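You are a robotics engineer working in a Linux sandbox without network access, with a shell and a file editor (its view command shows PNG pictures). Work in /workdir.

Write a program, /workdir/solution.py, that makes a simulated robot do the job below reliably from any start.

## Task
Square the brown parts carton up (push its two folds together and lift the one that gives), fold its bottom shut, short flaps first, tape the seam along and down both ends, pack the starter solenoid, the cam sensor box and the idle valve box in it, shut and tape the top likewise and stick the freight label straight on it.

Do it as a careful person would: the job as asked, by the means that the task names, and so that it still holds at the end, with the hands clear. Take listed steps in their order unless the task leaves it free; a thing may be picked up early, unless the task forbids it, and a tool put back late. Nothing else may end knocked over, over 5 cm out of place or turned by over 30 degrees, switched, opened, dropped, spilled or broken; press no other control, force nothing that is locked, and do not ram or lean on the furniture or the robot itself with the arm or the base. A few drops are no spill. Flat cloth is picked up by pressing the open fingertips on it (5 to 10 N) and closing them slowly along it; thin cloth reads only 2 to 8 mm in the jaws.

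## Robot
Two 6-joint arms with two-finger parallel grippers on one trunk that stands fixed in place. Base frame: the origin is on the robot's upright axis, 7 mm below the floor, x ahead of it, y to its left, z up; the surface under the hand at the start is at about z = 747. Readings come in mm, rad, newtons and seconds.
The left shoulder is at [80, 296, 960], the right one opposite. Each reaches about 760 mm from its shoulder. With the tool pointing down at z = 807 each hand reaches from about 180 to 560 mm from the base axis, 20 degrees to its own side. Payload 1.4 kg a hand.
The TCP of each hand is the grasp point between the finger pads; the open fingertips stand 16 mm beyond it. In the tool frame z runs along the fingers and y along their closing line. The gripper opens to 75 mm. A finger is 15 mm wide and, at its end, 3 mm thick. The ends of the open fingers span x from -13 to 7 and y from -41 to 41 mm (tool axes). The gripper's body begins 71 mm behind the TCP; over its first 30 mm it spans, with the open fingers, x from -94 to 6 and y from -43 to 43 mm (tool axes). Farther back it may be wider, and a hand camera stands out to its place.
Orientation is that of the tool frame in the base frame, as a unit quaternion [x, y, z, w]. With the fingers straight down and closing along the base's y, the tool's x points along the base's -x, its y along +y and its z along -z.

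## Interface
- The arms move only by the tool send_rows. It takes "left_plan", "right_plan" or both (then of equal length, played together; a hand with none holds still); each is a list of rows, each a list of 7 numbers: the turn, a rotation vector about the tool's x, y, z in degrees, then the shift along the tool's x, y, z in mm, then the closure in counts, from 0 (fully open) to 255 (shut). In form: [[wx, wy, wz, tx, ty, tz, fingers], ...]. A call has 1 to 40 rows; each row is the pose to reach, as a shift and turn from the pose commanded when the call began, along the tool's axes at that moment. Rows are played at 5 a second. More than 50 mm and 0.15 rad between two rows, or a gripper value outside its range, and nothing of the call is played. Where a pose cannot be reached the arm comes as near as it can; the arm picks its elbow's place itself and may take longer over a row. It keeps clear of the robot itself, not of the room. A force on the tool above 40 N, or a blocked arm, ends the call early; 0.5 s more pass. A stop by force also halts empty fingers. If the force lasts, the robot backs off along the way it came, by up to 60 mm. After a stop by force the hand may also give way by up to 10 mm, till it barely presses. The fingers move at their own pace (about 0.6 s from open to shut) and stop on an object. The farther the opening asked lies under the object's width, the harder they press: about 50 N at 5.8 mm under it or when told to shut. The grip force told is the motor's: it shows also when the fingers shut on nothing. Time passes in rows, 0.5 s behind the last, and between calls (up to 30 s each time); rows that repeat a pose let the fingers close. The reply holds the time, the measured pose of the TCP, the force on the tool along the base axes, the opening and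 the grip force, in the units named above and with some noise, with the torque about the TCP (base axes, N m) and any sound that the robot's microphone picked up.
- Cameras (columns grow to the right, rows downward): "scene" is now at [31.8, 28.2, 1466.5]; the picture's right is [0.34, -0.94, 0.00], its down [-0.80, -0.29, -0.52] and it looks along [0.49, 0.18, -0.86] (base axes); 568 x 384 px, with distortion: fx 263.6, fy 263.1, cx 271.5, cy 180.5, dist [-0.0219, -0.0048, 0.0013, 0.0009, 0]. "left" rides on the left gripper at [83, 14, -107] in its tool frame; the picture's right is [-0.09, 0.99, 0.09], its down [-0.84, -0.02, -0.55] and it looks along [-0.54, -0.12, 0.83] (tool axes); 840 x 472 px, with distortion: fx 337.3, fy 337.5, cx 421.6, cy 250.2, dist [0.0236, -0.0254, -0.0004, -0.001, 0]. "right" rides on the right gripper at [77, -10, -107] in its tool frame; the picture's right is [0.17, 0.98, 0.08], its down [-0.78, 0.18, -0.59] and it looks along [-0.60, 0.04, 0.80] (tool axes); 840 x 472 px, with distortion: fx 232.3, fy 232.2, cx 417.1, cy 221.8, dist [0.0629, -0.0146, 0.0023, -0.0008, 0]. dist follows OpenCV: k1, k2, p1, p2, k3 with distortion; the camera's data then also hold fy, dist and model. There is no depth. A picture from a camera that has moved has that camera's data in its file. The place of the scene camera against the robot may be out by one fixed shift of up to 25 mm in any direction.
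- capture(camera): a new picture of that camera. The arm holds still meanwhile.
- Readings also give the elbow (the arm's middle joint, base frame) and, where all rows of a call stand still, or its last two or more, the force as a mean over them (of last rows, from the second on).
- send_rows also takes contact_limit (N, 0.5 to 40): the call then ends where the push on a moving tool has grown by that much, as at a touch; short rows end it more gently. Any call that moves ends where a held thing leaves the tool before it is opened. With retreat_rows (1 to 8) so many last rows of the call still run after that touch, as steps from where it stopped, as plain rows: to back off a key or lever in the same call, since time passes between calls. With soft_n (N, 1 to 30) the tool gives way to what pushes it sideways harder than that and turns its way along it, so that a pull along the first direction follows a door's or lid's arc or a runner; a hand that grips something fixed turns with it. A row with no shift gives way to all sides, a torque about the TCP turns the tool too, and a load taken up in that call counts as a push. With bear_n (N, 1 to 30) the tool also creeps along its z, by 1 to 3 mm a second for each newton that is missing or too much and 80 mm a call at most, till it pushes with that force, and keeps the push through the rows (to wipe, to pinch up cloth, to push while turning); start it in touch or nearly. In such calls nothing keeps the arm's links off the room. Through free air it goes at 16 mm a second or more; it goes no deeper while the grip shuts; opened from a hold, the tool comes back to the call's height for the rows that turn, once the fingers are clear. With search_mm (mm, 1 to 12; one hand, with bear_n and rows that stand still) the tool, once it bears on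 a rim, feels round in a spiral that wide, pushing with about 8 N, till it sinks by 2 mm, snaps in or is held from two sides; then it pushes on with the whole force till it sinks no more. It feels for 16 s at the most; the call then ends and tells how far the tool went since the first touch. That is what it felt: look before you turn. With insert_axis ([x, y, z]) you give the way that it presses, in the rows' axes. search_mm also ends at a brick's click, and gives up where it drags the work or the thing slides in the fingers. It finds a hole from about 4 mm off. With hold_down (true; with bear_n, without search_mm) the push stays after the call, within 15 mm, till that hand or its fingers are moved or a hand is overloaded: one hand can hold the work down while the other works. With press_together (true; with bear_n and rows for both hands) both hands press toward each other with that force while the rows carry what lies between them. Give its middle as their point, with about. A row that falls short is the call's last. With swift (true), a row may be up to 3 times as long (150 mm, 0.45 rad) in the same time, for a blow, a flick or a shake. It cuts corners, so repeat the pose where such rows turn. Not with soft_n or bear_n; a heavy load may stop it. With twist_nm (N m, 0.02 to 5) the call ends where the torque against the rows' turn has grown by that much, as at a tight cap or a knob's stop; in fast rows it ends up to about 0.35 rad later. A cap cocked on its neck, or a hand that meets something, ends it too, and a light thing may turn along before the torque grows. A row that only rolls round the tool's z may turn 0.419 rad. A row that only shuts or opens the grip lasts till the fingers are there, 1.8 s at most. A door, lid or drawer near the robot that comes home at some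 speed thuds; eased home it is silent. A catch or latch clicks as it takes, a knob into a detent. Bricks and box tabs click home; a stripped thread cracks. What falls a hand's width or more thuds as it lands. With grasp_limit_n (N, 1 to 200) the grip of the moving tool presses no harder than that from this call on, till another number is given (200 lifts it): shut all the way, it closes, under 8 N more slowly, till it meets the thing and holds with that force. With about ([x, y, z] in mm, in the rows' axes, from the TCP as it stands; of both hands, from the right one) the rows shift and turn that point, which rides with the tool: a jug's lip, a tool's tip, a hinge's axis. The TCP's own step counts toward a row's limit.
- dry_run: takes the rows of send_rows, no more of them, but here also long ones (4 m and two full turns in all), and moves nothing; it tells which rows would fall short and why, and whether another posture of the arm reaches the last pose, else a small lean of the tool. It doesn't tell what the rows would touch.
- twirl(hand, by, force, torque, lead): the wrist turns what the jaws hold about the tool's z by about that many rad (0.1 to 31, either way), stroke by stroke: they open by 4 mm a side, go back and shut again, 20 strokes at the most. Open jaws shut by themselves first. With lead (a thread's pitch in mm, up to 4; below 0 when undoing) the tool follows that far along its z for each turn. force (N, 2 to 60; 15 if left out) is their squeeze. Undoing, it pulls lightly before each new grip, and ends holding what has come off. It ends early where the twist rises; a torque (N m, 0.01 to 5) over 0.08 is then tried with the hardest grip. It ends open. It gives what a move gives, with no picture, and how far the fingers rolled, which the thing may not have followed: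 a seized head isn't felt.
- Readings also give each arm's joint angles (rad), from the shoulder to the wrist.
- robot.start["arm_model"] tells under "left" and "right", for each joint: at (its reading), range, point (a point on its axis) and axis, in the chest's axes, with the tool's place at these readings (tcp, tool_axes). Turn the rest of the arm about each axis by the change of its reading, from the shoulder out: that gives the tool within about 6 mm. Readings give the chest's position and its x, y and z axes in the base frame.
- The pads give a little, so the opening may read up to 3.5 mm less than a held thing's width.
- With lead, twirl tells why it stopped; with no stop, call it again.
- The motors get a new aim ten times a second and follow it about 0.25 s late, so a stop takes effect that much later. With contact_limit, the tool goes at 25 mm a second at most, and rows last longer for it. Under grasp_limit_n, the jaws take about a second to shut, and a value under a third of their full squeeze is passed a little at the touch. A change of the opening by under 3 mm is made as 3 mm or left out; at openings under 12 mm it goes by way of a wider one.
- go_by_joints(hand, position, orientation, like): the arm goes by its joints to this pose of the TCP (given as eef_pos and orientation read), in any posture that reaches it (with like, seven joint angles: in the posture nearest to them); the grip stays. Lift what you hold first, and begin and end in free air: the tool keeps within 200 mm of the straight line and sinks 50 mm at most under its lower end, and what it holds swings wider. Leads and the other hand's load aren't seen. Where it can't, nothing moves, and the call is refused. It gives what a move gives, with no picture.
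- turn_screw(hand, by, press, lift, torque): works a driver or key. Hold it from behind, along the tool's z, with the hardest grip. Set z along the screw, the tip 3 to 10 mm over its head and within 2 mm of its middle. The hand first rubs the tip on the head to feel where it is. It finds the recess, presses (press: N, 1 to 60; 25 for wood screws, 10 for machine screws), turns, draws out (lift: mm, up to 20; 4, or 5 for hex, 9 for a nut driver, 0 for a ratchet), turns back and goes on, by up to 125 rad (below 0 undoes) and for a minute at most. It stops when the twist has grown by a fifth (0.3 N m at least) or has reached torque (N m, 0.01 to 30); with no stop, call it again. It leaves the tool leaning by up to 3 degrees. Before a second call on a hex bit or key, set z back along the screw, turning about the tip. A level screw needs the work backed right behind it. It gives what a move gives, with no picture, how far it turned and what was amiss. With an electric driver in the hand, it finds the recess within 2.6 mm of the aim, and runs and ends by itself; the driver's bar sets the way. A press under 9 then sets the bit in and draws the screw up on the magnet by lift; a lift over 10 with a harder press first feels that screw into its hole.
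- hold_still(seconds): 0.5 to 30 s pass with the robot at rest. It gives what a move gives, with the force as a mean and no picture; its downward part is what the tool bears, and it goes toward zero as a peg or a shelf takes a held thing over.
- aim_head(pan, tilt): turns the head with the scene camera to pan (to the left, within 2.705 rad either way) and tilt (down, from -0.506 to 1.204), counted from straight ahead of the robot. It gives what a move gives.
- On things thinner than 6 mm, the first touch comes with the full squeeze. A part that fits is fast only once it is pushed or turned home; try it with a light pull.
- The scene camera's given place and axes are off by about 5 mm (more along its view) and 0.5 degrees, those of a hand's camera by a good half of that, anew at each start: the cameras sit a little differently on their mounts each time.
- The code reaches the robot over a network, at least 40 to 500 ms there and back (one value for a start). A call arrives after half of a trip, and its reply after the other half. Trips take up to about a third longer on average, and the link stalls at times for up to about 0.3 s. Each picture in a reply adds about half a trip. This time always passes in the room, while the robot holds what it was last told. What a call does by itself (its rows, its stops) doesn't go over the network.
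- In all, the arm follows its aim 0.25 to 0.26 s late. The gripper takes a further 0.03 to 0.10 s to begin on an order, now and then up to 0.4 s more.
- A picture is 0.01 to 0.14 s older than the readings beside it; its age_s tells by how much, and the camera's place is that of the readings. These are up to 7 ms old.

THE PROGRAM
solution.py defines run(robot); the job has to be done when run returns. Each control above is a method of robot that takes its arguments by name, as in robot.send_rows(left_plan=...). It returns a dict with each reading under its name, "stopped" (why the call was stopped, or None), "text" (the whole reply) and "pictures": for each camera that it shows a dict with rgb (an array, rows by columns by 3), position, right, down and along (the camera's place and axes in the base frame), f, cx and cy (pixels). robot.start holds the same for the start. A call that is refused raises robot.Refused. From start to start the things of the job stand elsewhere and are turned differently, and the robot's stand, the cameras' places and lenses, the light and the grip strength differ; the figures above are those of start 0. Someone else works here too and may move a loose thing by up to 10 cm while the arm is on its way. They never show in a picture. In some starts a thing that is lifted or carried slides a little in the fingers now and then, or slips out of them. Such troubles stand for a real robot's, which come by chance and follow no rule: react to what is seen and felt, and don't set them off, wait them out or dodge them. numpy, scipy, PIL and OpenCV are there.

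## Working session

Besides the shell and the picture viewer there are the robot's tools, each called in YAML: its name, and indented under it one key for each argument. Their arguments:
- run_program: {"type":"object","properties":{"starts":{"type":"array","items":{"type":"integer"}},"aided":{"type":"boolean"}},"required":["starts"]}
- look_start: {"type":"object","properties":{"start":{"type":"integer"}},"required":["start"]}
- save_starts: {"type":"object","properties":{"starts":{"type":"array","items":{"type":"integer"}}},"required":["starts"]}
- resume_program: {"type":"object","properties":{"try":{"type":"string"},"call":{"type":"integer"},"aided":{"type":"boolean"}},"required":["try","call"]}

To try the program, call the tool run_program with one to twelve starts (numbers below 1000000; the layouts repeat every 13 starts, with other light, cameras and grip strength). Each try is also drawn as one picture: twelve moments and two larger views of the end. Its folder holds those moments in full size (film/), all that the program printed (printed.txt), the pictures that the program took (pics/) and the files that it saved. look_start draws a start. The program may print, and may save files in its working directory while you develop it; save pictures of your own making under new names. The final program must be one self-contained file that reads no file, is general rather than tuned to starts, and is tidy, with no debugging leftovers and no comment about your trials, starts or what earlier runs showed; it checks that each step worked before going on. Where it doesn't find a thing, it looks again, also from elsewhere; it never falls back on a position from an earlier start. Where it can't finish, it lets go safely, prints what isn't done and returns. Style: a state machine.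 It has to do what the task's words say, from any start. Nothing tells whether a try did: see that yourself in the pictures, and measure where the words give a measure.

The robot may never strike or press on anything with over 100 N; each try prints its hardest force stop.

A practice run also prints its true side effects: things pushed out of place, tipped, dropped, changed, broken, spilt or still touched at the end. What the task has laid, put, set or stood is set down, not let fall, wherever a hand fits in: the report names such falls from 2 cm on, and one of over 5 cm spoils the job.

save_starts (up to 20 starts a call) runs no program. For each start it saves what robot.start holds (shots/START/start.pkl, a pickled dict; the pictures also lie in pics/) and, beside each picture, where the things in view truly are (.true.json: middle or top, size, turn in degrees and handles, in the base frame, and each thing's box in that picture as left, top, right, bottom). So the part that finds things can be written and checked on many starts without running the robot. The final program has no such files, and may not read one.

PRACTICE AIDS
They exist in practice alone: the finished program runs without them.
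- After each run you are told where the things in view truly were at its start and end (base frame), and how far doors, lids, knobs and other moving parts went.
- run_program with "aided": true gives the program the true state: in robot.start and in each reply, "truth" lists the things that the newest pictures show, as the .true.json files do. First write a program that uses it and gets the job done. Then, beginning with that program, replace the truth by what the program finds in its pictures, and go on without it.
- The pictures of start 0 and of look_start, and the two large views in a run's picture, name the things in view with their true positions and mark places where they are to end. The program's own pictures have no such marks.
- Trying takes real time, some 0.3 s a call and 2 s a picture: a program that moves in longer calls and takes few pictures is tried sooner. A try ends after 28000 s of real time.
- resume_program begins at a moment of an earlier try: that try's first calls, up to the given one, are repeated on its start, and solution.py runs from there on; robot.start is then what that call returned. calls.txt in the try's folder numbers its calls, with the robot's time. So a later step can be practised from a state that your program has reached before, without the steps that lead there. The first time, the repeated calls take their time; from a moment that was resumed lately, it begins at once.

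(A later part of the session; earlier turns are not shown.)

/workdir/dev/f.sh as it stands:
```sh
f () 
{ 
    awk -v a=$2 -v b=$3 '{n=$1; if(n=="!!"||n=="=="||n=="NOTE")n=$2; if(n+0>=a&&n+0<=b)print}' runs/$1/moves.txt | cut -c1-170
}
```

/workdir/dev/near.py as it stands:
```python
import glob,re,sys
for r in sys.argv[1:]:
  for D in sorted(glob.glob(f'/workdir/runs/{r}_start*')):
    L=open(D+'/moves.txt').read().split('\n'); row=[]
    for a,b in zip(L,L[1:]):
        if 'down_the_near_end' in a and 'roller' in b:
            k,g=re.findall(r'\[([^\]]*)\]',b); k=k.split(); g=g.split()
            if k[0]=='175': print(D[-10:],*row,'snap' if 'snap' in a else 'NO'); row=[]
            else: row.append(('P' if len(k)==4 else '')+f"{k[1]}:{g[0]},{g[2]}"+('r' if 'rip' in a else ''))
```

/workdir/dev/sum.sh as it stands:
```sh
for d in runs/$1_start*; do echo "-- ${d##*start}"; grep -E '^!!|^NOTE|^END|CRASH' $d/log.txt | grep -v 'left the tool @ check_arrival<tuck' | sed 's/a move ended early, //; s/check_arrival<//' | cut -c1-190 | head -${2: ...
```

run_program:
  starts: [88,89,90,91,92,93,94,95,96,97,98,99]
  aided: true

```text
start 88: the program ran to its end; ended at 290 s after 120 calls; force stops 0; side effects: none; picture: runs/103_start88/film.png
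truly, at the start (base frame, mm): starter solenoid middle [401.0, 238.0, 767.0], turned -20.0 degrees; brown parts carton inside top [364.0, 24.0, 827.0], turned -108.0 degrees; cam sensor box middle [281.0, 241.0, 763.0], turned 118.0 degrees; idle valve box middle [336.0, 362.0, 768.0], turned -166.0 degrees; freight label middle [487.0, 390.0, 819.0], turned -82.0 degrees; brown parts carton front bottom flap middle [320.0, 38.0, 745.0], turned to 0.0 degrees (shut 90.0, open 0.0); brown parts carton back bottom flap middle [271.0, -114.0, 755.0], turned to 0.0 degrees (shut 90.0, open 0.0); brown parts carton left bottom flap middle [334.0, 70.0, 752.0], turned to 0.0 degrees (shut 90.0, open 0.0); brown parts carton back wall middle [358.0, -142.0, 755.0], turned to 178.0 degrees (shut 90.0, open 0.0); brown parts carton left wall middle [417.0, 43.0, 752.0], turned to 2.0 degrees (shut 90.0, open 0.0); brown parts carton front top flap middle [494.0, -18.0, 745.0], turned to 0.0 degrees (shut 90.0, open 0.0); brown parts carton back top flap middle [444.0, -170.0, 755.0], turned to 0.0 degrees (shut 90.0, open 0.0); brown parts carton left top flap middle [501.0, 16.0, 752.0], turned to 0.0 degrees (shut 90.0, open 0.0); label feeder middle [512.0, 394.0, 781.0], turned -82.0 degrees
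truly, at the end (base frame, mm): brown parts carton middle [573.0, -98.0, 875.0], turned 108.0 degrees; starter solenoid middle [401.0, 238.0, 767.0], turned -20.0 degrees; brown parts carton inside top [496.0, -123.0, 920.0], turned 108.0 degrees; cam sensor box middle [281.0, 241.0, 763.0], turned 118.0 degrees; idle valve box middle [336.0, 362.0, 768.0], turned -166.0 degrees; freight label middle [487.0, 390.0, 819.0], turned -82.0 degrees; label feeder middle [512.0, 394.0, 781.0], turned -82.0 degrees; red tape gun middle [447.0, -561.0, 772.0], turned 31.0 degrees; brown parts carton right bottom flap middle [455.0, 13.0, 962.0], turned to 0.2 degrees (shut 90.0, open 0.0); brown parts carton right wall middle [455.0, 13.0, 875.0], turned to 71.0 degrees (shut 90.0, open 0.0)
truly, parts that move: brown parts carton front bottom flap turns from 90 (shut) to 0 (open) degrees: 0 at the start, 0 to 0.2 on the way, 0.2 at the end; brown parts carton back bottom flap turns from 90 (shut) to 0 (open) degrees: 0 at the start, -1.3 to 0 on the way, -1.3 at the end; brown parts carton left bottom flap turns from 90 (shut) to 0 (open) degrees: 0 at the start, 0 to 0.4 on the way, 0.4 at the end; brown parts carton back wall turns from 90 (shut) to 0 (open) degrees: 178 at the start, 45 to 178 on the way, 109 at the end; brown parts carton left wall turns from 90 (shut) to 0 (open) degrees: 2 at the start, 2 to 135 on the way, 71 at the end; brown parts carton front top flap turns from 90 (shut) to 0 (open) degrees: 0 at the start, -0.5 to 0.7 on the way, -0.5 at the end; brown parts carton back top flap turns from 90 (shut) to 0 (open) degrees: 0 at the start, -0.1 to 0.5 on the way, -0 at the end; brown parts carton left top flap turns from 90 (shut) to 0 (open) degrees: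 0 at the start, -0.1 to 4.6 on the way, 1.5 at the end
Trouble in folding the short bottom flaps: the fingers missed a flap.
Trouble in folding the short bottom flaps: the fingers missed a flap.
Trouble in folding the short bottom flaps: the carton does not look as it should.
Trouble in folding the short bottom flaps: the carton does not look as it should.
Trouble in folding the short bottom flaps: the carton does not look as it should.
Trouble in folding the short bottom flaps: the fingers missed a flap.
Not done: folding the short bottom flaps, folding the long bottom flaps, taping the bottom, turning the carton over, packing the parts, folding the short top flaps, folding the long top flaps, taping the top, sticking the label on, putting the tape gun back.

start 89: the program ran to its end; ended at 1189 s after 483 calls; force stops 0; side effects: none; picture: runs/103_start89/film.png
truly, at the start (base frame, mm): brown parts carton middle [411.0, -131.0, 740.0], turned -90.0 degrees; starter solenoid middle [385.0, 127.0, 763.0], turned -130.0 degrees; brown parts carton inside top [367.0, -130.0, 822.0], turned -90.0 degrees; cam sensor box middle [608.0, 79.0, 757.0], turned 121.0 degrees; idle valve box middle [451.0, 251.0, 762.0], turned -146.0 degrees; freight label middle [647.0, 199.0, 814.0], turned -113.0 degrees; brown parts carton left bottom flap middle [324.0, -95.0, 747.0], turned to 0.0 degrees (shut 90.0, open 0.0); brown parts carton front bottom flap middle [320.0, -130.0, 740.0], turned to 0.0 degrees (shut 90.0, open 0.0); brown parts carton left wall middle [412.0, -96.0, 747.0], turned to 2.0 degrees (shut 90.0, open 0.0); brown parts carton back bottom flap middle [319.0, -290.0, 750.0], turned to 0.0 degrees (shut 90.0, open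 0.0); brown parts carton left top flap middle [499.0, -96.0, 747.0], turned to 0.0 degrees (shut 90.0, open 0.0); brown parts carton back wall middle [410.0, -291.0, 750.0], turned to 178.0 degrees (shut 90.0, open 0.0); brown parts carton front top flap middle [503.0, -131.0, 740.0], turned to 0.0 degrees (shut 90.0, open 0.0); brown parts carton back top flap middle [501.0, -291.0, 750.0], turned to 0.0 degrees (shut 90.0, open 0.0)
truly, at the end (base frame, mm): brown parts carton middle [543.0, 218.0, 791.0], turned -51.0 degrees; brown parts carton inside top [479.0, 166.0, 746.0], turned -51.0 degrees; idle valve box middle [416.0, 209.0, 769.0], turned 136.0 degrees; freight label middle [647.0, 199.0, 814.0], turned -113.0 degrees; brown parts carton left top flap middle [432.0, 225.0, 838.0], turned to 90.0 degrees (shut 90.0, open 0.0); brown parts carton left wall middle [406.0, 256.0, 791.0], turned to 89.2 degrees (shut 90.0, open 0.0); brown parts carton front top flap middle [511.0, 192.0, 841.0], turned to 90.3 degrees (shut 90.0, open 0.0); brown parts carton back top flap middle [448.0, 139.0, 841.0], turned to 90.2 degrees (shut 90.0, open 0.0); red tape gun middle [447.0, -578.0, 767.0], turned 33.0 degrees; brown parts carton back wall middle [417.0, 113.0, 791.0], turned to 90.8 degrees (shut 90.0, open 0.0); brown parts carton front bottom flap middle [511.0, 192.0, 740.0], turned to 90.0 degrees (shut 90.0, open 0.0); brown parts carton right top flap middle [527.0, 106.0, 838.0], turned to 90.0 degrees (shut 90.0, open 0.0)
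truly, parts that move: brown parts carton left bottom flap turns from 90 (shut) to 0 (open) degrees: 0 at the start, -5.6 to 154.5 on the way, 89.7 at the end; brown parts carton front bottom flap turns from 90 (shut) to 0 (open) degrees: 0 at the start, 0 to 90.3 on the way, 90 at the end; brown parts carton left wall turns from 90 (shut) to 0 (open) degrees: 2 at the start, 2 to 135 on the way, 89.2 at the end; brown parts carton back bottom flap turns from 90 (shut) to 0 (open) degrees: 0 at the start, -2.4 to 90.3 on the way, 90 at the end; brown parts carton left top flap turns from 90 (shut) to 0 (open) degrees: 0 at the start, -2.8 to 113.9 on the way, 90 at the end; brown parts carton back wall turns from 90 (shut) to 0 (open) degrees: 178 at the start, 45 to 178 on the way, 90.8 at the end; brown parts carton front top flap turns from 90 (shut) to 0 (open) degrees: 0 at the start, -0.3 to 90.3 on the way, 90.3 at the end; brown parts carton back top flap turns from 90 (shut) to 0 (open) degrees: 0 at the start, -1.2 to 90.3 on the way, 90.2 at the end
Trouble in packing the parts: the cam sensor box is not in the hand as it should be.
Trouble in taping the top: the carton does not look as it should.
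Trouble in taping the top: the carton does not look as it should.
Trouble in taping the top: the carton does not look as it should.
Trouble in taping the top: the carton does not look as it should.
Trouble in taping the top: the carton does not look as it should.
Trouble in taping the top: the carton does not look as it should.
Not done: taping the top, sticking the label on, putting the tape gun back.

start 90: the program ran to its end; ended at 1278 s after 477 calls; force stops 0; side effects: none; picture: runs/103_start90/film.png
truly, at the start (base frame, mm): brown parts carton middle [414.0, -91.0, 748.0], turned -92.0 degrees; starter solenoid middle [389.0, 261.0, 768.0], turned 132.0 degrees; brown parts carton inside top [370.0, -90.0, 829.0], turned -92.0 degrees; cam sensor box middle [354.0, 73.0, 765.0], turned -13.0 degrees; idle valve box middle [506.0, 108.0, 770.0], turned 21.0 degrees; freight label middle [529.0, 262.0, 821.0], turned -101.0 degrees; brown parts carton left bottom flap middle [328.0, -53.0, 754.0], turned to 0.0 degrees (shut 90.0, open 0.0); brown parts carton front bottom flap middle [323.0, -88.0, 748.0], turned to 0.0 degrees (shut 90.0, open 0.0); brown parts carton left wall middle [416.0, -56.0, 754.0], turned to 2.0 degrees (shut 90.0, open 0.0); brown parts carton back bottom flap middle [317.0, -248.0, 757.0], turned to 0.0 degrees (shut 90.0, open 0.0); brown parts carton left top flap middle [503.0, -60.0, 754.0], turned to 0.0 degrees (shut 90.0, open 0.0); brown parts carton back wall middle [408.0, -251.0, 757.0], turned to 178.0 degrees (shut 90.0, open 0.0); brown parts carton front top flap middle [506.0, -95.0, 748.0], turned to 0.0 degrees (shut 90.0, open 0.0); brown parts carton back top flap middle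 [500.0, -255.0, 757.0], turned to 0.0 degrees (shut 90.0, open 0.0); label feeder middle [554.0, 257.0, 783.0], turned -101.0 degrees; leaflet middle [757.0, -74.0, 879.0], turned -92.0 degrees
truly, at the end (base frame, mm): brown parts carton middle [559.0, -67.0, 798.0], turned -41.0 degrees; idle valve box middle [453.0, -87.0, 777.0], turned -37.0 degrees; freight label middle [489.0, -155.0, 851.0], turned -130.0 degrees; label feeder middle [554.0, 257.0, 783.0], turned -101.0 degrees; red tape gun middle [444.0, -501.0, 775.0], turned -35.0 degrees
truly, parts that move: brown parts carton left bottom flap turns from 90 (shut) to 0 (open) degrees: 0 at the start, -5.6 to 154.6 on the way, 89.7 at the end; brown parts carton front bottom flap turns from 90 (shut) to 0 (open) degrees: 0 at the start, -0.5 to 90.3 on the way, 90 at the end; brown parts carton left wall turns from 90 (shut) to 0 (open) degrees: 2 at the start, 2 to 135 on the way, 89.2 at the end; brown parts carton back bottom flap turns from 90 (shut) to 0 (open) degrees: 0 at the start, -2.2 to 90.3 on the way, 90 at the end; brown parts carton left top flap turns from 90 (shut) to 0 (open) degrees: 0 at the start, -1.1 to 111.6 on the way, 89.9 at the end; brown parts carton back wall turns from 90 (shut) to 0 (open) degrees: 178 at the start, 45 to 178 on the way, 90.8 at the end; brown parts carton front top flap turns from 90 (shut) to 0 (open) degrees: 0 at the start, -0.9 to 90.3 on the way, 90.2 at the end; brown parts carton back top flap turns from 90 (shut) to 0 (open) degrees: 0 at the start, -3 to 90.3 on the way, 90.2 at the end
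The carton is packed, taped and labelled.

start 91: the program ran to its end; ended at 1283 s after 489 calls; force stops 0; side effects: none; picture: runs/103_start91/film.png
truly, at the start (base frame, mm): brown parts carton middle [472.0, -12.0, 748.0], turned -106.0 degrees; starter solenoid middle [343.0, 258.0, 771.0], turned -37.0 degrees; brown parts carton inside top [429.0, 1.0, 830.0], turned -106.0 degrees; cam sensor box middle [445.0, 380.0, 765.0], turned 40.0 degrees; idle valve box middle [448.0, 285.0, 770.0], turned -88.0 degrees; freight label middle [559.0, 237.0, 822.0], turned -125.0 degrees; brown parts carton back bottom flap middle [340.0, -140.0, 758.0], turned to 0.0 degrees (shut 90.0, open 0.0); brown parts carton right bottom flap middle [334.0, -175.0, 751.0], turned to -0.0 degrees (shut 90.0, open 0.0); brown parts carton front bottom flap middle [384.0, 13.0, 748.0], turned to 0.0 degrees (shut 90.0, open 0.0); brown parts carton left bottom flap middle [397.0, 46.0, 755.0], turned to 0.0 degrees (shut 90.0, open 0.0); brown parts carton back wall middle [427.0, -165.0, 758.0], turned to 178.0 degrees (shut 90.0, open 0.0); brown parts carton left wall middle [481.0, 22.0, 755.0], turned to 2.0 degrees (shut 90.0, open 0.0); brown parts carton back top flap middle [515.0, -191.0, 758.0], turned to 0.0 degrees (shut 90.0, open 0.0); brown parts carton front top flap middle [559.0, -37.0, 748.0], turned to 0.0 degrees (shut 90.0, open 0.0); brown parts carton left top flap middle [565.0, -2.0, 755.0], turned to 0.0 degrees (shut 90.0, open 0.0)
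truly, at the end (base frame, mm): brown parts carton middle [531.0, -29.0, 799.0], turned -37.0 degrees; brown parts carton inside top [481.0, -94.0, 754.0], turned -37.0 degrees; idle valve box middle [419.0, -68.0, 777.0], turned -32.0 degrees; freight label middle [468.0, -121.0, 852.0], turned -126.0 degrees; label feeder middle [580.0, 222.0, 784.0], turned -125.0 degrees
truly, parts that move: brown parts carton back bottom flap turns from 90 (shut) to 0 (open) degrees: 0 at the start, -2.4 to 90.3 on the way, 90 at the end; brown parts carton right bottom flap turns from 90 (shut) to 0 (open) degrees: -0 at the start, -0 to 154 on the way, 89.7 at the end; brown parts carton front bottom flap turns from 90 (shut) to 0 (open) degrees: 0 at the start, 0 to 90.3 on the way, 90 at the end; brown parts carton left bottom flap turns from 90 (shut) to 0 (open) degrees: 0 at the start, -5.7 to 154.9 on the way, 89.7 at the end; brown parts carton back wall turns from 90 (shut) to 0 (open) degrees: 178 at the start, 45 to 178 on the way, 90.9 at the end; brown parts carton left wall turns from 90 (shut) to 0 (open) degrees: 2 at the start, 2 to 135 on the way, 89.1 at the end; brown parts carton back top flap turns from 90 (shut) to 0 (open) degrees: 0 at the start, -1.4 to 90.3 on the way, 90.2 at the end; brown parts carton front top flap turns from 90 (shut) to 0 (open) degrees: 0 at the start, 0 to 90.3 on the way, 90.2 at the end
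The carton is packed, taped and labelled.

start 92: the program ran to its end; ended at 1285 s after 480 calls; force stops 0; side effects: none; picture: runs/103_start92/film.png
truly, at the start (base frame, mm): starter solenoid middle [403.0, 139.0, 761.0], turned -6.0 degrees; brown parts carton inside top [469.0, -158.0, 821.0], turned -121.0 degrees; cam sensor box middle [401.0, 310.0, 757.0], turned 66.0 degrees; idle valve box middle [541.0, 74.0, 762.0], turned 10.0 degrees; freight label middle [493.0, 260.0, 812.0], turned -98.0 degrees; brown parts carton back bottom flap middle [347.0, -272.0, 748.0], turned to 0.0 degrees (shut 90.0, open 0.0); brown parts carton front bottom flap middle [429.0, -134.0, 739.0], turned to 0.0 degrees (shut 90.0, open 0.0); brown parts carton left bottom flap middle [450.0, -106.0, 746.0], turned to 0.0 degrees (shut 90.0, open 0.0); brown parts carton right bottom flap middle [333.0, -304.0, 742.0], turned to -0.0 degrees (shut 90.0, open 0.0); brown parts carton back wall middle [426.0, -318.0, 748.0], turned to 178.0 degrees (shut 90.0, open 0.0); brown parts carton left wall middle [525.0, -151.0, 746.0], turned to 2.0 degrees (shut 90.0, open 0.0); brown parts carton back top flap middle [504.0, -365.0, 748.0], turned to 0.0 degrees (shut 90.0, open 0.0); brown parts carton front top flap middle [586.0, -228.0, 739.0], turned to 0.0 degrees (shut 90.0, open 0.0); brown parts carton left top flap middle [601.0, -195.0, 746.0], turned to 0.0 degrees (shut 90.0, open 0.0); label feeder middle [518.0, 257.0, 775.0], turned -98.0 degrees; red tape gun middle [402.0, -538.0, 766.0], turned 16.0 degrees
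truly, at the end (base frame, mm): brown parts carton middle [566.0, -81.0, 790.0], turned -38.0 degrees; idle valve box middle [458.0, -122.0, 769.0], turned 145.0 degrees; freight label middle [540.0, -129.0, 842.0], turned -128.0 degrees; label feeder middle [518.0, 257.0, 775.0], turned -98.0 degrees; red tape gun middle [398.0, -537.0, 766.0], turned 17.0 degrees
truly, parts that move: brown parts carton back bottom flap turns from 90 (shut) to 0 (open) degrees: 0 at the start, -2.3 to 90.3 on the way, 90 at the end; brown parts carton front bottom flap turns from 90 (shut) to 0 (open) degrees: 0 at the start, -0.5 to 90.3 on the way, 90 at the end; brown parts carton left bottom flap turns from 90 (shut) to 0 (open) degrees: 0 at the start, -5.6 to 155.5 on the way, 89.7 at the end; brown parts carton right bottom flap turns from 90 (shut) to 0 (open) degrees: -0 at the start, -0 to 154.5 on the way, 89.7 at the end; brown parts carton back wall turns from 90 (shut) to 0 (open) degrees: 178 at the start, 45 to 178 on the way, 92.4 at the end; brown parts carton left wall turns from 90 (shut) to 0 (open) degrees: 2 at the start, 2 to 135 on the way, 87.6 at the end; brown parts carton back top flap turns from 90 (shut) to 0 (open) degrees: 0 at the start, -1.6 to 90.3 on the way, 90.2 at the end; brown parts carton front top flap turns from 90 (shut) to 0 (open) degrees: 0 at the start, -1 to 90.3 on the way, 90.2 at the end
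The carton is packed, taped and labelled.

start 93: the program ran to its end; ended at 1469 s after 494 calls; force stops 0; side effects: none; picture: runs/103_start93/film.png
truly, at the start (base frame, mm): brown parts carton middle [365.0, -111.0, 748.0], turned -109.0 degrees; starter solenoid middle [512.0, 120.0, 770.0], turned -110.0 degrees; brown parts carton inside top [323.0, -96.0, 830.0], turned -109.0 degrees; cam sensor box middle [597.0, 25.0, 766.0], turned 97.0 degrees; idle valve box middle [606.0, 248.0, 771.0], turned -39.0 degrees; freight label middle [737.0, -60.0, 822.0], turned -138.0 degrees; brown parts carton left bottom flap middle [293.0, -49.0, 755.0], turned to 0.0 degrees (shut 90.0, open 0.0); brown parts carton front bottom flap middle [278.0, -81.0, 748.0], turned to 0.0 degrees (shut 90.0, open 0.0); brown parts carton left wall middle [376.0, -77.0, 755.0], turned to 2.0 degrees (shut 90.0, open 0.0); brown parts carton back bottom flap middle [227.0, -233.0, 758.0], turned to 0.0 degrees (shut 90.0, open 0.0); brown parts carton back wall middle [313.0, -262.0, 758.0], turned to 178.0 degrees (shut 90.0, open 0.0); brown parts carton right bottom flap middle [219.0, -267.0, 751.0], turned to -0.0 degrees (shut 90.0, open 0.0); brown parts carton left top flap middle [459.0, -106.0, 755.0], turned to 0.0 degrees (shut 90.0, open 0.0); brown parts carton front top flap middle [451.0, -140.0, 748.0], turned to 0.0 degrees (shut 90.0, open 0.0); brown parts carton back top flap middle [400.0, -292.0, 758.0], turned to 0.0 degrees (shut 90.0, open 0.0); red tape gun middle [241.0, -475.0, 776.0], turned 2.0 degrees
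truly, at the end (base frame, mm): brown parts carton middle [518.0, -86.0, 799.0], turned -43.0 degrees; idle valve box middle [397.0, -111.0, 779.0], turned 139.0 degrees; freight label middle [443.0, -167.0, 852.0], turned -133.0 degrees; red tape gun middle [243.0, -476.0, 776.0], turned 1.0 degrees
truly, parts that move: brown parts carton left bottom flap turns from 90 (shut) to 0 (open) degrees: 0 at the start, -5.5 to 156.7 on the way, 89.7 at the end; brown parts carton front bottom flap turns from 90 (shut) to 0 (open) degrees: 0 at the start, 0 to 90.3 on the way, 90 at the end; brown parts carton left wall turns from 90 (shut) to 0 (open) degrees: 2 at the start, 2 to 135 on the way, 89.1 at the end; brown parts carton back bottom flap turns from 90 (shut) to 0 (open) degrees: 0 at the start, -2.2 to 90.3 on the way, 90 at the end; brown parts carton back wall turns from 90 (shut) to 0 (open) degrees: 178 at the start, 45 to 178 on the way, 90.9 at the end; brown parts carton right bottom flap turns from 90 (shut) to 0 (open) degrees: -0 at the start, -0.1 to 157.4 on the way, 89.7 at the end; brown parts carton left top flap turns from 90 (shut) to 0 (open) degrees: 0 at the start, -2.1 to 115.3 on the way, 89.9 at the end; brown parts carton front top flap turns from 90 (shut) to 0 (open) degrees: 0 at the start, -0.1 to 90.3 on the way, 90.2 at the end
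Trouble in packing the parts: the idle valve box is no longer where it was.
The carton is packed, taped and labelled.

start 94: the program ran to its end; ended at 1325 s after 474 calls; force stops 0; side effects: none; picture: runs/103_start94/film.png
truly, at the start (base frame, mm): brown parts carton middle [473.0, -12.0, 749.0], turned -85.0 degrees; starter solenoid middle [269.0, 169.0, 771.0], turned -92.0 degrees; brown parts carton inside top [429.0, -16.0, 830.0], turned -85.0 degrees; cam sensor box middle [403.0, 209.0, 767.0], turned -46.0 degrees; idle valve box middle [433.0, 325.0, 772.0], turned -56.0 degrees; freight label middle [591.0, 174.0, 822.0], turned -100.0 degrees; brown parts carton front bottom flap middle [382.0, -20.0, 749.0], turned to 0.0 degrees (shut 90.0, open 0.0); brown parts carton back bottom flap middle [397.0, -179.0, 758.0], turned to 0.0 degrees (shut 90.0, open 0.0); brown parts carton left bottom flap middle [383.0, 15.0, 755.0], turned to 0.0 degrees (shut 90.0, open 0.0); brown parts carton back wall middle [488.0, -171.0, 758.0], turned to 178.0 degrees (shut 90.0, open 0.0); brown parts carton left wall middle [470.0, 23.0, 755.0], turned to 2.0 degrees (shut 90.0, open 0.0); brown parts carton front top flap middle [564.0, -4.0, 749.0], turned to 0.0 degrees (shut 90.0, open 0.0); brown parts carton back top flap middle [579.0, -163.0, 758.0], turned to 0.0 degrees (shut 90.0, open 0.0); brown parts carton left top flap middle [557.0, 31.0, 755.0], turned to 0.0 degrees (shut 90.0, open 0.0); label feeder middle [617.0, 170.0, 784.0], turned -100.0 degrees; red tape gun middle [463.0, -455.0, 776.0], turned 56.0 degrees
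truly, at the end (base frame, mm): brown parts carton middle [518.0, -85.0, 799.0], turned -43.0 degrees; idle valve box middle [419.0, -96.0, 779.0], turned -42.0 degrees; freight label middle [444.0, -169.0, 852.0], turned -133.0 degrees; red tape gun middle [466.0, -455.0, 776.0], turned 57.0 degrees; label feeder middle [617.0, 170.0, 784.0], turned -100.0 degrees
truly, parts that move: brown parts carton front bottom flap turns from 90 (shut) to 0 (open) degrees: 0 at the start, -0.3 to 90.3 on the way, 90 at the end; brown parts carton back bottom flap turns from 90 (shut) to 0 (open) degrees: 0 at the start, -2.4 to 90.3 on the way, 90 at the end; brown parts carton left bottom flap turns from 90 (shut) to 0 (open) degrees: 0 at the start, -5.8 to 154.3 on the way, 89.7 at the end; brown parts carton back wall turns from 90 (shut) to 0 (open) degrees: 178 at the start, 45 to 178 on the way, 90.9 at the end; brown parts carton left wall turns from 90 (shut) to 0 (open) degrees: 2 at the start, 2 to 135 on the way, 89.1 at the end; brown parts carton front top flap turns from 90 (shut) to 0 (open) degrees: 0 at the start, 0 to 90.3 on the way, 90.2 at the end; brown parts carton back top flap turns from 90 (shut) to 0 (open) degrees: 0 at the start, -1.8 to 90.3 on the way, 90.2 at the end; brown parts carton left top flap turns from 90 (shut) to 0 (open) degrees: 0 at the start, -2 to 113 on the way, 89.9 at the end
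The carton is packed, taped and labelled.

start 95: the program ran to its end; ended at 1204 s after 468 calls; force stops 0; side effects: none; picture: runs/103_start95/film.png
truly, at the start (base frame, mm): brown parts carton middle [457.0, -135.0, 747.0], turned -73.0 degrees; starter solenoid middle [523.0, 266.0, 768.0], turned 67.0 degrees; brown parts carton inside top [414.0, -147.0, 828.0], turned -73.0 degrees; cam sensor box middle [398.0, 67.0, 767.0], turned -36.0 degrees; idle valve box middle [515.0, 100.0, 772.0], turned -178.0 degrees; freight label middle [692.0, 113.0, 820.0], turned -83.0 degrees; brown parts carton left bottom flap middle [363.0, -126.0, 753.0], turned to 0.0 degrees (shut 90.0, open 0.0); brown parts carton front bottom flap middle [369.0, -161.0, 747.0], turned to 0.0 degrees (shut 90.0, open 0.0); brown parts carton left wall middle [447.0, -101.0, 753.0], turned to 2.0 degrees (shut 90.0, open 0.0); brown parts carton back bottom flap middle [415.0, -314.0, 756.0], turned to 0.0 degrees (shut 90.0, open 0.0); brown parts carton back wall middle [502.0, -288.0, 756.0], turned to 178.0 degrees (shut 90.0, open 0.0); brown parts carton left top flap middle [530.0, -76.0, 753.0], turned to 0.0 degrees (shut 90.0, open 0.0); brown parts carton front top flap middle [544.0, -109.0, 747.0], turned to 0.0 degrees (shut 90.0, open 0.0); brown parts carton back top flap middle [590.0, -262.0, 756.0], turned to 0.0 degrees (shut 90.0, open 0.0)
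truly, at the end (base frame, mm): brown parts carton middle [524.0, -31.0, 797.0], turned -37.0 degrees; idle valve box middle [426.0, -56.0, 779.0], turned 144.0 degrees; freight label middle [460.0, -121.0, 850.0], turned -127.0 degrees
truly, parts that move: brown parts carton left bottom flap turns from 90 (shut) to 0 (open) degrees: 0 at the start, -5.6 to 156.9 on the way, 89.7 at the end; brown parts carton front bottom flap turns from 90 (shut) to 0 (open) degrees: 0 at the start, 0 to 90.3 on the way, 90 at the end; brown parts carton left wall turns from 90 (shut) to 0 (open) degrees: 2 at the start, 2 to 135 on the way, 89.2 at the end; brown parts carton back bottom flap turns from 90 (shut) to 0 (open) degrees: 0 at the start, -2.3 to 90.3 on the way, 90 at the end; brown parts carton back wall turns from 90 (shut) to 0 (open) degrees: 178 at the start, 45 to 178 on the way, 90.8 at the end; brown parts carton left top flap turns from 90 (shut) to 0 (open) degrees: 0 at the start, -0.5 to 116.6 on the way, 89.9 at the end; brown parts carton front top flap turns from 90 (shut) to 0 (open) degrees: 0 at the start, -0.3 to 90.3 on the way, 90.2 at the end; brown parts carton back top flap turns from 90 (shut) to 0 (open) degrees: 0 at the start, -3.4 to 90.3 on the way, 90.2 at the end
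The carton is packed, taped and labelled.

start 96: the program ran to its end; ended at 1362 s after 527 calls; force stops 0; side effects: none; picture: runs/103_start96/film.png
truly, at the start (base frame, mm): starter solenoid middle [384.0, 223.0, 757.0], turned 78.0 degrees; brown parts carton inside top [454.0, -118.0, 816.0], turned -95.0 degrees; cam sensor box middle [529.0, 245.0, 752.0], turned 124.0 degrees; idle valve box middle [516.0, 104.0, 756.0], turned 44.0 degrees; freight label middle [635.0, 148.0, 808.0], turned -95.0 degrees; brown parts carton front bottom flap middle [407.0, -115.0, 735.0], turned to 0.0 degrees (shut 90.0, open 0.0); brown parts carton left bottom flap middle [414.0, -80.0, 741.0], turned to 0.0 degrees (shut 90.0, open 0.0); brown parts carton back bottom flap middle [395.0, -274.0, 744.0], turned to 0.0 degrees (shut 90.0, open 0.0); brown parts carton left wall middle [501.0, -87.0, 741.0], turned to 2.0 degrees (shut 90.0, open 0.0); brown parts carton back wall middle [486.0, -281.0, 744.0], turned to 178.0 degrees (shut 90.0, open 0.0); brown parts carton left top flap middle [588.0, -94.0, 741.0], turned to 0.0 degrees (shut 90.0, open 0.0); brown parts carton front top flap middle [590.0, -129.0, 735.0], turned to 0.0 degrees (shut 90.0, open 0.0); brown parts carton back top flap middle [577.0, -289.0, 744.0], turned to 0.0 degrees (shut 90.0, open 0.0); label feeder middle [661.0, 146.0, 770.0], turned -95.0 degrees
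truly, at the end (base frame, mm): brown parts carton middle [595.0, -22.0, 785.0], turned -36.0 degrees; idle valve box middle [483.0, -58.0, 763.0], turned -37.0 degrees; freight label middle [536.0, -113.0, 838.0], turned -125.0 degrees; red tape gun middle [480.0, -535.0, 762.0], turned -39.0 degrees
truly, parts that move: brown parts carton front bottom flap turns from 90 (shut) to 0 (open) degrees: 0 at the start, 0 to 90.3 on the way, 90 at the end; brown parts carton left bottom flap turns from 90 (shut) to 0 (open) degrees: 0 at the start, -5.8 to 156.3 on the way, 89.7 at the end; brown parts carton back bottom flap turns from 90 (shut) to 0 (open) degrees: 0 at the start, -2.2 to 90.3 on the way, 90 at the end; brown parts carton left wall turns from 90 (shut) to 0 (open) degrees: 2 at the start, 2 to 135 on the way, 89.3 at the end; brown parts carton back wall turns from 90 (shut) to 0 (open) degrees: 178 at the start, 45 to 178 on the way, 90.7 at the end; brown parts carton left top flap turns from 90 (shut) to 0 (open) degrees: 0 at the start, -4.7 to 110.7 on the way, 89.9 at the end; brown parts carton front top flap turns from 90 (shut) to 0 (open) degrees: 0 at the start, 0 to 90.3 on the way, 90.2 at the end; brown parts carton back top flap turns from 90 (shut) to 0 (open) degrees: 0 at the start, -2.1 to 90.3 on the way, 90.2 at the end
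Trouble in squaring the carton up: the carton's folds have not given.
Trouble in packing the parts: the cam sensor box is not in the hand as it should be.
The carton is packed, taped and labelled.

start 97: the program ran to its end; ended at 1284 s after 453 calls; force stops 0; side effects: none; picture: runs/103_start97/film.png
truly, at the start (base frame, mm): starter solenoid middle [554.0, 126.0, 767.0], turned 176.0 degrees; brown parts carton inside top [459.0, -88.0, 828.0], turned -112.0 degrees; cam sensor box middle [575.0, 363.0, 765.0], turned -165.0 degrees; idle valve box middle [439.0, 149.0, 770.0], turned -160.0 degrees; freight label middle [680.0, 131.0, 819.0], turned -93.0 degrees; brown parts carton front bottom flap middle [415.0, -71.0, 746.0], turned to 0.0 degrees (shut 90.0, open 0.0); brown parts carton left bottom flap middle [432.0, -40.0, 753.0], turned to 0.0 degrees (shut 90.0, open 0.0); brown parts carton back bottom flap middle [356.0, -220.0, 755.0], turned to 0.0 degrees (shut 90.0, open 0.0); brown parts carton right bottom flap middle [347.0, -254.0, 749.0], turned to -0.0 degrees (shut 90.0, open 0.0); brown parts carton left wall middle [513.0, -72.0, 753.0], turned to 2.0 degrees (shut 90.0, open 0.0); brown parts carton back wall middle [441.0, -253.0, 755.0], turned to 178.0 degrees (shut 90.0, open 0.0); brown parts carton front top flap middle [585.0, -138.0, 746.0], turned to 0.0 degrees (shut 90.0, open 0.0); brown parts carton left top flap middle [594.0, -104.0, 753.0], turned to 0.0 degrees (shut 90.0, open 0.0); brown parts carton back top flap middle [526.0, -287.0, 755.0], turned to 0.0 degrees (shut 90.0, open 0.0)
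truly, at the end (base frame, mm): brown parts carton middle [603.0, -2.0, 796.0], turned -33.0 degrees; idle valve box middle [503.0, -31.0, 777.0], turned 150.0 degrees; freight label middle [546.0, -95.0, 849.0], turned -123.0 degrees
truly, parts that move: brown parts carton front bottom flap turns from 90 (shut) to 0 (open) degrees: 0 at the start, 0 to 90.3 on the way, 90 at the end; brown parts carton left bottom flap turns from 90 (shut) to 0 (open) degrees: 0 at the start, -5.8 to 156.3 on the way, 89.7 at the end; brown parts carton back bottom flap turns from 90 (shut) to 0 (open) degrees: 0 at the start, -2.5 to 90.3 on the way, 90 at the end; brown parts carton right bottom flap turns from 90 (shut) to 0 (open) degrees: -0 at the start, -0 to 157.6 on the way, 89.7 at the end; brown parts carton left wall turns from 90 (shut) to 0 (open) degrees: 2 at the start, 2 to 135 on the way, 89.1 at the end; brown parts carton back wall turns from 90 (shut) to 0 (open) degrees: 178 at the start, 45 to 178 on the way, 90.9 at the end; brown parts carton front top flap turns from 90 (shut) to 0 (open) degrees: 0 at the start, -0.1 to 90.3 on the way, 90.2 at the end; brown parts carton left top flap turns from 90 (shut) to 0 (open) degrees: 0 at the start, -1.7 to 113.1 on the way, 89.9 at the end
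The carton is packed, taped and labelled.

start 98: the program ran to its end; ended at 1160 s after 458 calls; force stops 0; side effects: none; picture: runs/103_start98/film.png
truly, at the start (base frame, mm): starter solenoid middle [422.0, 299.0, 772.0], turned 122.0 degrees; brown parts carton inside top [463.0, -127.0, 831.0], turned -112.0 degrees; cam sensor box middle [339.0, 111.0, 769.0], turned 102.0 degrees; idle valve box middle [445.0, 78.0, 774.0], turned -4.0 degrees; freight label middle [569.0, 213.0, 823.0], turned -103.0 degrees; brown parts carton front bottom flap middle [420.0, -110.0, 750.0], turned to 0.0 degrees (shut 90.0, open 0.0); brown parts carton left bottom flap middle [436.0, -79.0, 756.0], turned to 0.0 degrees (shut 90.0, open 0.0); brown parts carton back bottom flap middle [360.0, -258.0, 759.0], turned to 0.0 degrees (shut 90.0, open 0.0); brown parts carton right bottom flap middle [351.0, -292.0, 753.0], turned to -0.0 degrees (shut 90.0, open 0.0); brown parts carton left wall middle [517.0, -111.0, 756.0], turned to 2.0 degrees (shut 90.0, open 0.0); brown parts carton back wall middle [445.0, -292.0, 759.0], turned to 178.0 degrees (shut 90.0, open 0.0); brown parts carton left top flap middle [599.0, -144.0, 756.0], turned to 0.0 degrees (shut 90.0, open 0.0); brown parts carton front top flap middle [589.0, -178.0, 750.0], turned to 0.0 degrees (shut 90.0, open 0.0); brown parts carton back top flap middle [530.0, -326.0, 759.0], turned to 0.0 degrees (shut 90.0, open 0.0); label feeder middle [594.0, 207.0, 785.0], turned -103.0 degrees
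truly, at the end (base frame, mm): brown parts carton middle [560.0, 146.0, 800.0], turned -23.0 degrees; idle valve box middle [463.0, 83.0, 781.0], turned -17.0 degrees; freight label middle [518.0, 42.0, 853.0], turned -113.0 degrees; brown parts carton left wall middle [421.0, 117.0, 800.0], turned to 89.1 degrees (shut 90.0, open 0.0); brown parts carton left top flap middle [458.0, 102.0, 847.0], turned to 89.9 degrees (shut 90.0, open 0.0); red tape gun middle [453.0, -519.0, 777.0], turned 42.0 degrees; label feeder middle [594.0, 207.0, 785.0], turned -104.0 degrees; brown parts carton front top flap middle [543.0, 109.0, 851.0], turned to 90.2 degrees (shut 90.0, open 0.0)
truly, parts that move: brown parts carton front bottom flap turns from 90 (shut) to 0 (open) degrees: 0 at the start, 0 to 90.3 on the way, 90 at the end; brown parts carton left bottom flap turns from 90 (shut) to 0 (open) degrees: 0 at the start, -5.8 to 155.6 on the way, 89.7 at the end; brown parts carton back bottom flap turns from 90 (shut) to 0 (open) degrees: 0 at the start, -2.4 to 90.3 on the way, 90 at the end; brown parts carton right bottom flap turns from 90 (shut) to 0 (open) degrees: -0 at the start, -0 to 156 on the way, 89.7 at the end; brown parts carton left wall turns from 90 (shut) to 0 (open) degrees: 2 at the start, 2 to 135 on the way, 89.1 at the end; brown parts carton back wall turns from 90 (shut) to 0 (open) degrees: 178 at the start, 45 to 178 on the way, 90.9 at the end; brown parts carton left top flap turns from 90 (shut) to 0 (open) degrees: 0 at the start, -1.4 to 114 on the way, 89.9 at the end; brown parts carton front top flap turns from 90 (shut) to 0 (open) degrees: 0 at the start, -1.5 to 90.3 on the way, 90.2 at the end
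The carton is packed, taped and labelled.

start 99: the program ran to its end; ended at 1239 s after 471 calls; force stops 0; side effects: none; picture: runs/103_start99/film.png
truly, at the start (base frame, mm): brown parts carton middle [378.0, -123.0, 734.0], turned -96.0 degrees; starter solenoid middle [320.0, 281.0, 756.0], turned 68.0 degrees; brown parts carton inside top [334.0, -118.0, 816.0], turned -96.0 degrees; cam sensor box middle [309.0, 148.0, 752.0], turned 46.0 degrees; idle valve box middle [412.0, 137.0, 757.0], turned 110.0 degrees; freight label middle [549.0, 137.0, 808.0], turned -69.0 degrees; brown parts carton left bottom flap middle [295.0, -79.0, 741.0], turned to 0.0 degrees (shut 90.0, open 0.0); brown parts carton front bottom flap middle [287.0, -113.0, 734.0], turned to 0.0 degrees (shut 90.0, open 0.0); brown parts carton left wall middle [382.0, -88.0, 741.0], turned to 2.0 degrees (shut 90.0, open 0.0); brown parts carton left top flap middle [469.0, -97.0, 741.0], turned to 0.0 degrees (shut 90.0, open 0.0); brown parts carton back bottom flap middle [271.0, -272.0, 744.0], turned to 0.0 degrees (shut 90.0, open 0.0); brown parts carton front top flap middle [469.0, -132.0, 734.0], turned to 0.0 degrees (shut 90.0, open 0.0); brown parts carton back wall middle [362.0, -282.0, 744.0], turned to 178.0 degrees (shut 90.0, open 0.0); label feeder middle [574.0, 146.0, 770.0], turned -69.0 degrees; brown parts carton back top flap middle [453.0, -291.0, 744.0], turned to 0.0 degrees (shut 90.0, open 0.0); red tape gun middle [470.0, -464.0, 761.0], turned -20.0 degrees
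truly, at the end (base frame, mm): brown parts carton middle [543.0, 50.0, 785.0], turned -37.0 degrees; brown parts carton inside top [494.0, -15.0, 740.0], turned -37.0 degrees; idle valve box middle [442.0, 35.0, 764.0], turned 141.0 degrees; freight label middle [515.0, 8.0, 837.0], turned -127.0 degrees; red tape gun middle [475.0, -469.0, 761.0], turned -20.0 degrees; label feeder middle [574.0, 146.0, 770.0], turned -69.0 degrees; brown parts carton left wall middle [401.0, 54.0, 785.0], turned to 89.0 degrees (shut 90.0, open 0.0)
truly, parts that move: brown parts carton left bottom flap turns from 90 (shut) to 0 (open) degrees: 0 at the start, -5.7 to 157.1 on the way, 89.7 at the end; brown parts carton front bottom flap turns from 90 (shut) to 0 (open) degrees: 0 at the start, 0 to 90.3 on the way, 90 at the end; brown parts carton left wall turns from 90 (shut) to 0 (open) degrees: 2 at the start, 2 to 135 on the way, 89 at the end; brown parts carton left top flap turns from 90 (shut) to 0 (open) degrees: 0 at the start, -1.8 to 112.6 on the way, 89.9 at the end; brown parts carton back bottom flap turns from 90 (shut) to 0 (open) degrees: 0 at the start, -2.5 to 90.3 on the way, 90 at the end; brown parts carton front top flap turns from 90 (shut) to 0 (open) degrees: 0 at the start, -1 to 90.3 on the way, 90.2 at the end; brown parts carton back wall turns from 90 (shut) to 0 (open) degrees: 178 at the start, 45 to 178 on the way, 91 at the end; brown parts carton back top flap turns from 90 (shut) to 0 (open) degrees: 0 at the start, -0.7 to 90.3 on the way, 90.2 at the end
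The carton is packed, taped and labelled.
```

```bash
cd /workdir && bash dev/sum.sh 103 && python3 dev/near.py 103
```

```text
-- 88
!! 92 the fingers missed a flap @ pinch<bend<bend_short<fold_bottom_short
!! 101 the fingers missed a flap @ pinch<bend<bend_short<fold_bottom_short
!! 106 the carton does not look as it should @ relook<step<run<run
!! 108 the carton does not look as it should @ relook<step<run<run
!! 110 the carton does not look as it should @ relook<step<run<run
!! 116 the fingers missed a flap @ pinch<bend<bend_short<fold_bottom_short
END 120 fold_bottom_short 290 s cpu 24
-- 89
!! 268 the cam sensor box is not in the hand as it should be @ check_held<fetch<restage<pack
NOTE 466 ['heard: thud']
!! 472 the carton does not look as it should @ relook<tape<tape_top<step
!! 474 the carton does not look as it should @ relook<step<run<run
!! 476 the carton does not look as it should @ relook<step<run<run
!! 478 the carton does not look as it should @ relook<step<run<run
!! 480 the carton does not look as it should @ relook<step<run<run
!! 482 the carton does not look as it should @ relook<step<run<run
-- 90
END 477 done 1277 s cpu 145
-- 91
END 489 done 1282 s cpu 98
-- 92
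END 480 done 1285 s cpu 188
-- 93
!! 293 the idle valve box is no longer where it was @ confirm<fetch<restage<pack
END 494 done 1469 s cpu 150
-- 94
END 474 done 1324 s cpu 85
-- 95
END 468 done 1204 s cpu 142
-- 96
!! 71 the carton's folds have not given @ square_up<square<step<run
!! 285 stopped in row 6 (left hand): the held thing left the tool @ fetch<put_in<pack
!! 286 the cam sensor box is not in the hand as it should be @ check_held<fetch<put_in<pack
END 527 done 1362 s cpu 224
-- 97
END 453 done 1283 s cpu 129
-- 98
END 458 done 1160 s cpu 116
-- 99
END 471 done 1239 s cpu 100
03_start89 12:105,8r -6:138,-5 -11:136,-9 P-24:127,-18r P-58:127,-54r snap
03_start89 12:105,7r -6:139,-4 -12:134,-10 P-25:125,-20r P-58:125,-53r snap
03_start90 12:107,8r -6:140,-3 -13:134,-10 P-26:127,-15r P-58:127,-49r snap
03_start90 12:107,6r -6:138,-4 -12:135,-9 P-25:126,-18r P-58:126,-51r snap
03_start91 12:106,8r -6:139,-6 -10:135,-9 P-23:127,-16r P-58:126,-54r snap
03_start91 12:104,7r -6:137,-5 -11:136,-10 P-24:126,-20r P-58:126,-53r snap
03_start92 12:105,10r -6:138,-3 -13:134,-9 P-26:128,-15r P-58:128,-47r snap
03_start92 12:104,8r -6:138,-4 -12:135,-9 P-25:129,-16r P-58:129,-51r snap
03_start93 12:104,8r -6:139,-3 -13:136,-10 P-26:125,-18r P-58:125,-53r snap
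03_start93 12:105,8r -6:138,-6 P-21:126,-17r P-58:126,-55r snap
03_start94 12:103,7r -6:139,-3 -13:134,-9 P-26:126,-17r P-58:126,-48r snap
03_start94 12:108,5r -6:140,-5 -11:134,-10 P-24:124,-19r P-58:125,-53r snap
03_start95 12:106,8r -6:139,-3 -13:134,-10 P-26:126,-18r P-58:126,-49r snap
03_start95 12:105,6r -6:141,-4 -12:134,-10 P-25:127,-18r P-58:127,-52r snap
03_start96 12:104,7r -6:140,-5 -11:134,-9 P-24:126,-17r P-58:127,-51r snap
03_start96 12:104,7r -6:139,-4 -12:133,-9 -11:135,-9 P-24:125,-16r P-58:124,-51r snap
03_start97 12:106,9r -6:138,-4 -12:134,-10 P-25:124,-17r P-58:124,-52r snap
03_start97 12:106,8r -6:140,-2 -14:135,-11 -12:135,-11 -8:135,-10 P-21:124,-14r P-58:124,-51r snap
03_start98 12:106,8r -6:139,-3 -13:135,-9 P-26:127,-15r P-58:127,-49r snap
03_start98 12:104,7r -6:139,-4 -12:134,-9 P-25:127,-18r P-58:127,-52r snap
03_start99 12:105,10r -6:137,-3 -13:134,-10 P-26:127,-16r P-58:128,-49r snap
03_start99 12:104,8r -6:137,-4 -12:136,-9 P-25:127,-19r P-58:127,-51r snap
```

```bash
cd /workdir && grep -vE 'locate|place' runs/103_start88/log.txt | sed -n 4,60p | cut -c1-170; . dev/f.sh; f 103_start88 76 92 | cut -c1-190; echo; tail -22 runs/103_start89/log.txt | head -12 | cut -c1-170; f 103_start89 460 472 | cut -c1-190
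```

```text
46 move_gun [430 -570 32]
48  confirm gun [520 -400 -40] [521 -400 -40] 1.0 0.7 T[536 -399 772 -41 0]
56  seen 0 [369 -72 -107] d [0 0 0] 2 [0 0 0 0] [94] |  |[407 10 745] y-108 t0
== 56 square 0 122 s cpu 12
56 drag [409 -92 -107]
64  seen 0 [412 -92 -108] d [4 0 0] 2 [0 0 0 0] [98] |  |[451 -10 745] y-108 t0
64 square_up
77  seen 0 [447 16 -108] d [9 28 0] 89 [0 0 0 0] [100 16 14 23 23 100] | W=89  |[462 22 745] y-108 t0
== 77 stand 0 187 s cpu 16
77 carry [440 -110 90] [440 -110 105]
88  seen 0 [432 -107 145] d [-8 3 55] 73 [0 0 0 0] [54 53] | W=71  |[573 -98 875] y108 t90
== 88 fold_bottom_short 0 219 s cpu 20
88 bend 1 0
!! 92 the fingers missed a flap @ pinch<bend<bend_short<fold_bottom_short
== 92 fold_bottom_short 1 229 s cpu 20
97  seen 0 [430 -108 146] d [-1 -1 1] 74 [0 0 0 0] [56 56] | W=71  |[573 -98 875] y108 t90
97 bend 1 0
97 steady 1
!! 101 the fingers missed a flap @ pinch<bend<bend_short<fold_bottom_short
== 101 fold_bottom_short 2 250 s cpu 21
!! 106 the carton does not look as it should @ relook<step<run<run
106  seen X [430 -108 146] d [0 0 0] 74 [0 0 0 0] [37 37] | W=71  |[573 -98 875] y108 t90
== 106 fold_bottom_short 3 261 s cpu 22
!! 108 the carton does not look as it should @ relook<step<run<run
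108  seen X [430 -108 146] d [0 0 0] 74 [0 0 0 0] [43 43] | W=71  |[573 -98 875] y108 t90
== 108 fold_bottom_short 4 264 s cpu 23
!! 110 the carton does not look as it should @ relook<step<run<run
110  seen X [430 -108 146] d [0 0 0] 74 [0 0 0 0] [49 49] | W=71  |[573 -98 875] y108 t90
== 110 fold_bottom_short 5 267 s cpu 23
112  seen 0 [431 -109 147] d [1 -1 1] 75 [0 0 0 0] [52 52] | W=71  |[573 -98 875] y108 t90
112 bend 1 0
112 steady 1
!! 116 the fingers missed a flap @ pinch<bend<bend_short<fold_bottom_short
END 120 fold_bottom_short 290 s cpu 24
  76 travel<park r[154 -593 1008] d[0 1 1] r[0 0 0] F[-1 0 1] o0.0
77  seen 0 [447 16 -108] d [9 28 0] 89 [0 0 0 0] [100 16 14 23 23 100] | W=89  |[462 22 745] y-108 t0
== 77 stand 0 187 s cpu 16
77 carry [440 -110 90] [440 -110 105]
  78 travel<reach_for_carton r[282 -51 888] d[0 1 2] r[1 0 0] F[0 -2 1] o39.9
  80 pinch<carry r[304 -57 850] d[1 1 3] r[0 0 0] F[0 0 0] o39.9
  81 pinch<carry r[305 -58 849] d[1 1 2] r[0 0 0] F[0 0 0] o2.7
  82 carry<stand r[302 -60 889] d[-2 -2 -4] r[0 0 0] F[1 -1 -1] o2.7
  83 travel<carry r[420 6 1030] d[-4 1 -7] r[0 1 1] F[-1 0 -2] o2.7
  84 carry<stand r[423 8 994] d[-2 2 3] r[1 0 0] F[0 0 0] o2.7
  85 unpinch<carry r[423 7 993] d[-2 2 1] r[1 0 0] F[-1 0 0] o39.6
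  86 unpinch<carry r[386 7 1013] d[1 1 -1] r[0 0 0] F[0 0 0] o39.6
  87 travel<park r[154 -594 1007] d[-1 0 -1] r[0 0 0] F[0 -2 2] o39.6
88  seen 0 [432 -107 145] d [-8 3 55] 73 [0 0 0 0] [54 53] | W=71  |[573 -98 875] y108 t90
== 88 fold_bottom_short 0 219 s cpu 20
88 bend 1 0
  89 travel<reach_for_carton r[310 -64 1035] d[0 -2 2] r[0 0 0] F[1 1 0] o39.6
  91 pinch<bend r[327 -49 994] d[-1 0 0] r[0 0 0] F[-1 -1 0] o39.6
  92 pinch<bend r[327 -49 994] d[-1 -1 0] r[0 0 0] F[2 0 1] o0.0
!! 92 the fingers missed a flap @ pinch<bend<bend_short<fold_bottom_short
== 92 fold_bottom_short 1 229 s cpu 20

433  confirm gun [430 -578 32] [433 -579 33] 1.0 0.84 T[445 -575 767 32 0]
437  grasp [0.7 0.4 0.2] [ 0.  -0.4  0. ] 1.0
444  grasp [ 0.1  0.5 -0.2] [0. 1. 0.] 1.0
NOTE 466 ['heard: thud']
!! 472 the carton does not look as it should @ relook<tape<tape_top<step
472  seen X [522 -87 -36] d [0 0 0] 90 [90 90 90 90] [24] | W=89 fb=90 bt=90 ft=90 lt=90 rt=90 |[543 218 791] y-51 t90
== 472 tape_top 1 1176 s cpu 132
!! 474 the carton does not look as it should @ relook<step<run<run
474  seen X [522 -87 -36] d [0 0 0] 90 [90 90 90 90] [24 25] | W=89 fb=90 bt=90 ft=90 lt=90 rt=90 |[543 218 791] y-51 t90
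== 474 tape_top 2 1178 s cpu 133
!! 476 the carton does not look as it should @ relook<step<run<run
476  seen X [522 -87 -36] d [0 0 0] 90 [90 90 90 90] [26 27] | W=89 fb=90 bt=90 ft=90 lt=90 rt=90 |[543 218 791] y-51 t90
  460 down_the_near_end<tape r[311 69 978] d[0 2 3] r[1 0 0] F[1 1 -4] o21.9 l[504 26 855] d[2 3 -1] r[1 0 1] F[2 0 18] o0.0
  461 settle<down_the_near_end r[315 66 972] d[0 1 3] r[1 0 0] F[0 0 -4] o21.9 l[504 26 855] d[2 3 -1] r[1 0 1] F[1 0 17] o0.0
  462 down_the_near_end<tape r[319 62 960] d[2 -1 4] r[0 -1 -1] F[-3 2 -4] o21.9 l[503 27 855] d[1 3 -1] r[1 0 1] F[3 1 18] o0.0 rip
  463 down_the_near_end<tape r[319 62 927] d[2 -1 4] r[0 -1 -1] F[-2 2 -4] o21.9 l[503 27 855] d[1 3 -1] r[1 0 1] F[2 -1 17] o0.0 rip
  464 down_the_near_end<tape r[297 78 1059] d[-1 1 0] r[0 0 0] F[0 0 -7] o21.9 l[504 26 855] d[2 3 -1] r[1 1 1] F[0 1 16] o0.0 snap
  465 down_the_near_end<tape l[505 63 863] d[-1 1 -15] r[2 0 0] F[4 -1 -5] o0.0
NOTE 466 ['heard: thud']
  466 travel<park l[322 435 1008] d[2 1 0] r[0 0 0] F[0 1 1] o0.0 thud
  467 travel<tape r[420 -609 825] d[2 -2 2] r[-1 0 0] F[-1 0 -4] o21.9
  468 lay_gun<tape r[420 -609 777] d[2 -3 4] r[-1 0 0] F[0 -1 -4] o21.9
  469 lay_gun<tape r[427 -608 785] d[10 -2 12] r[0 -3 0] F[0 -1 -1] o54.7
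  470 lay_gun<tape r[419 -605 830] d[1 2 -3] r[0 0 0] F[-2 2 0] o54.7
  471 travel<park r[167 -579 1001] d[3 -1 -2] r[0 0 0] F[0 -1 0] o54.7
!! 472 the carton does not look as it should @ relook<tape<tape_top<step
472  seen X [522 -87 -36] d [0 0 0] 90 [90 90 90 90] [24] | W=89 fb=90 bt=90 ft=90 lt=90 rt=90 |[543 218 791] y-51 t90
== 472 tape_top 1 1176 s cpu 132
```

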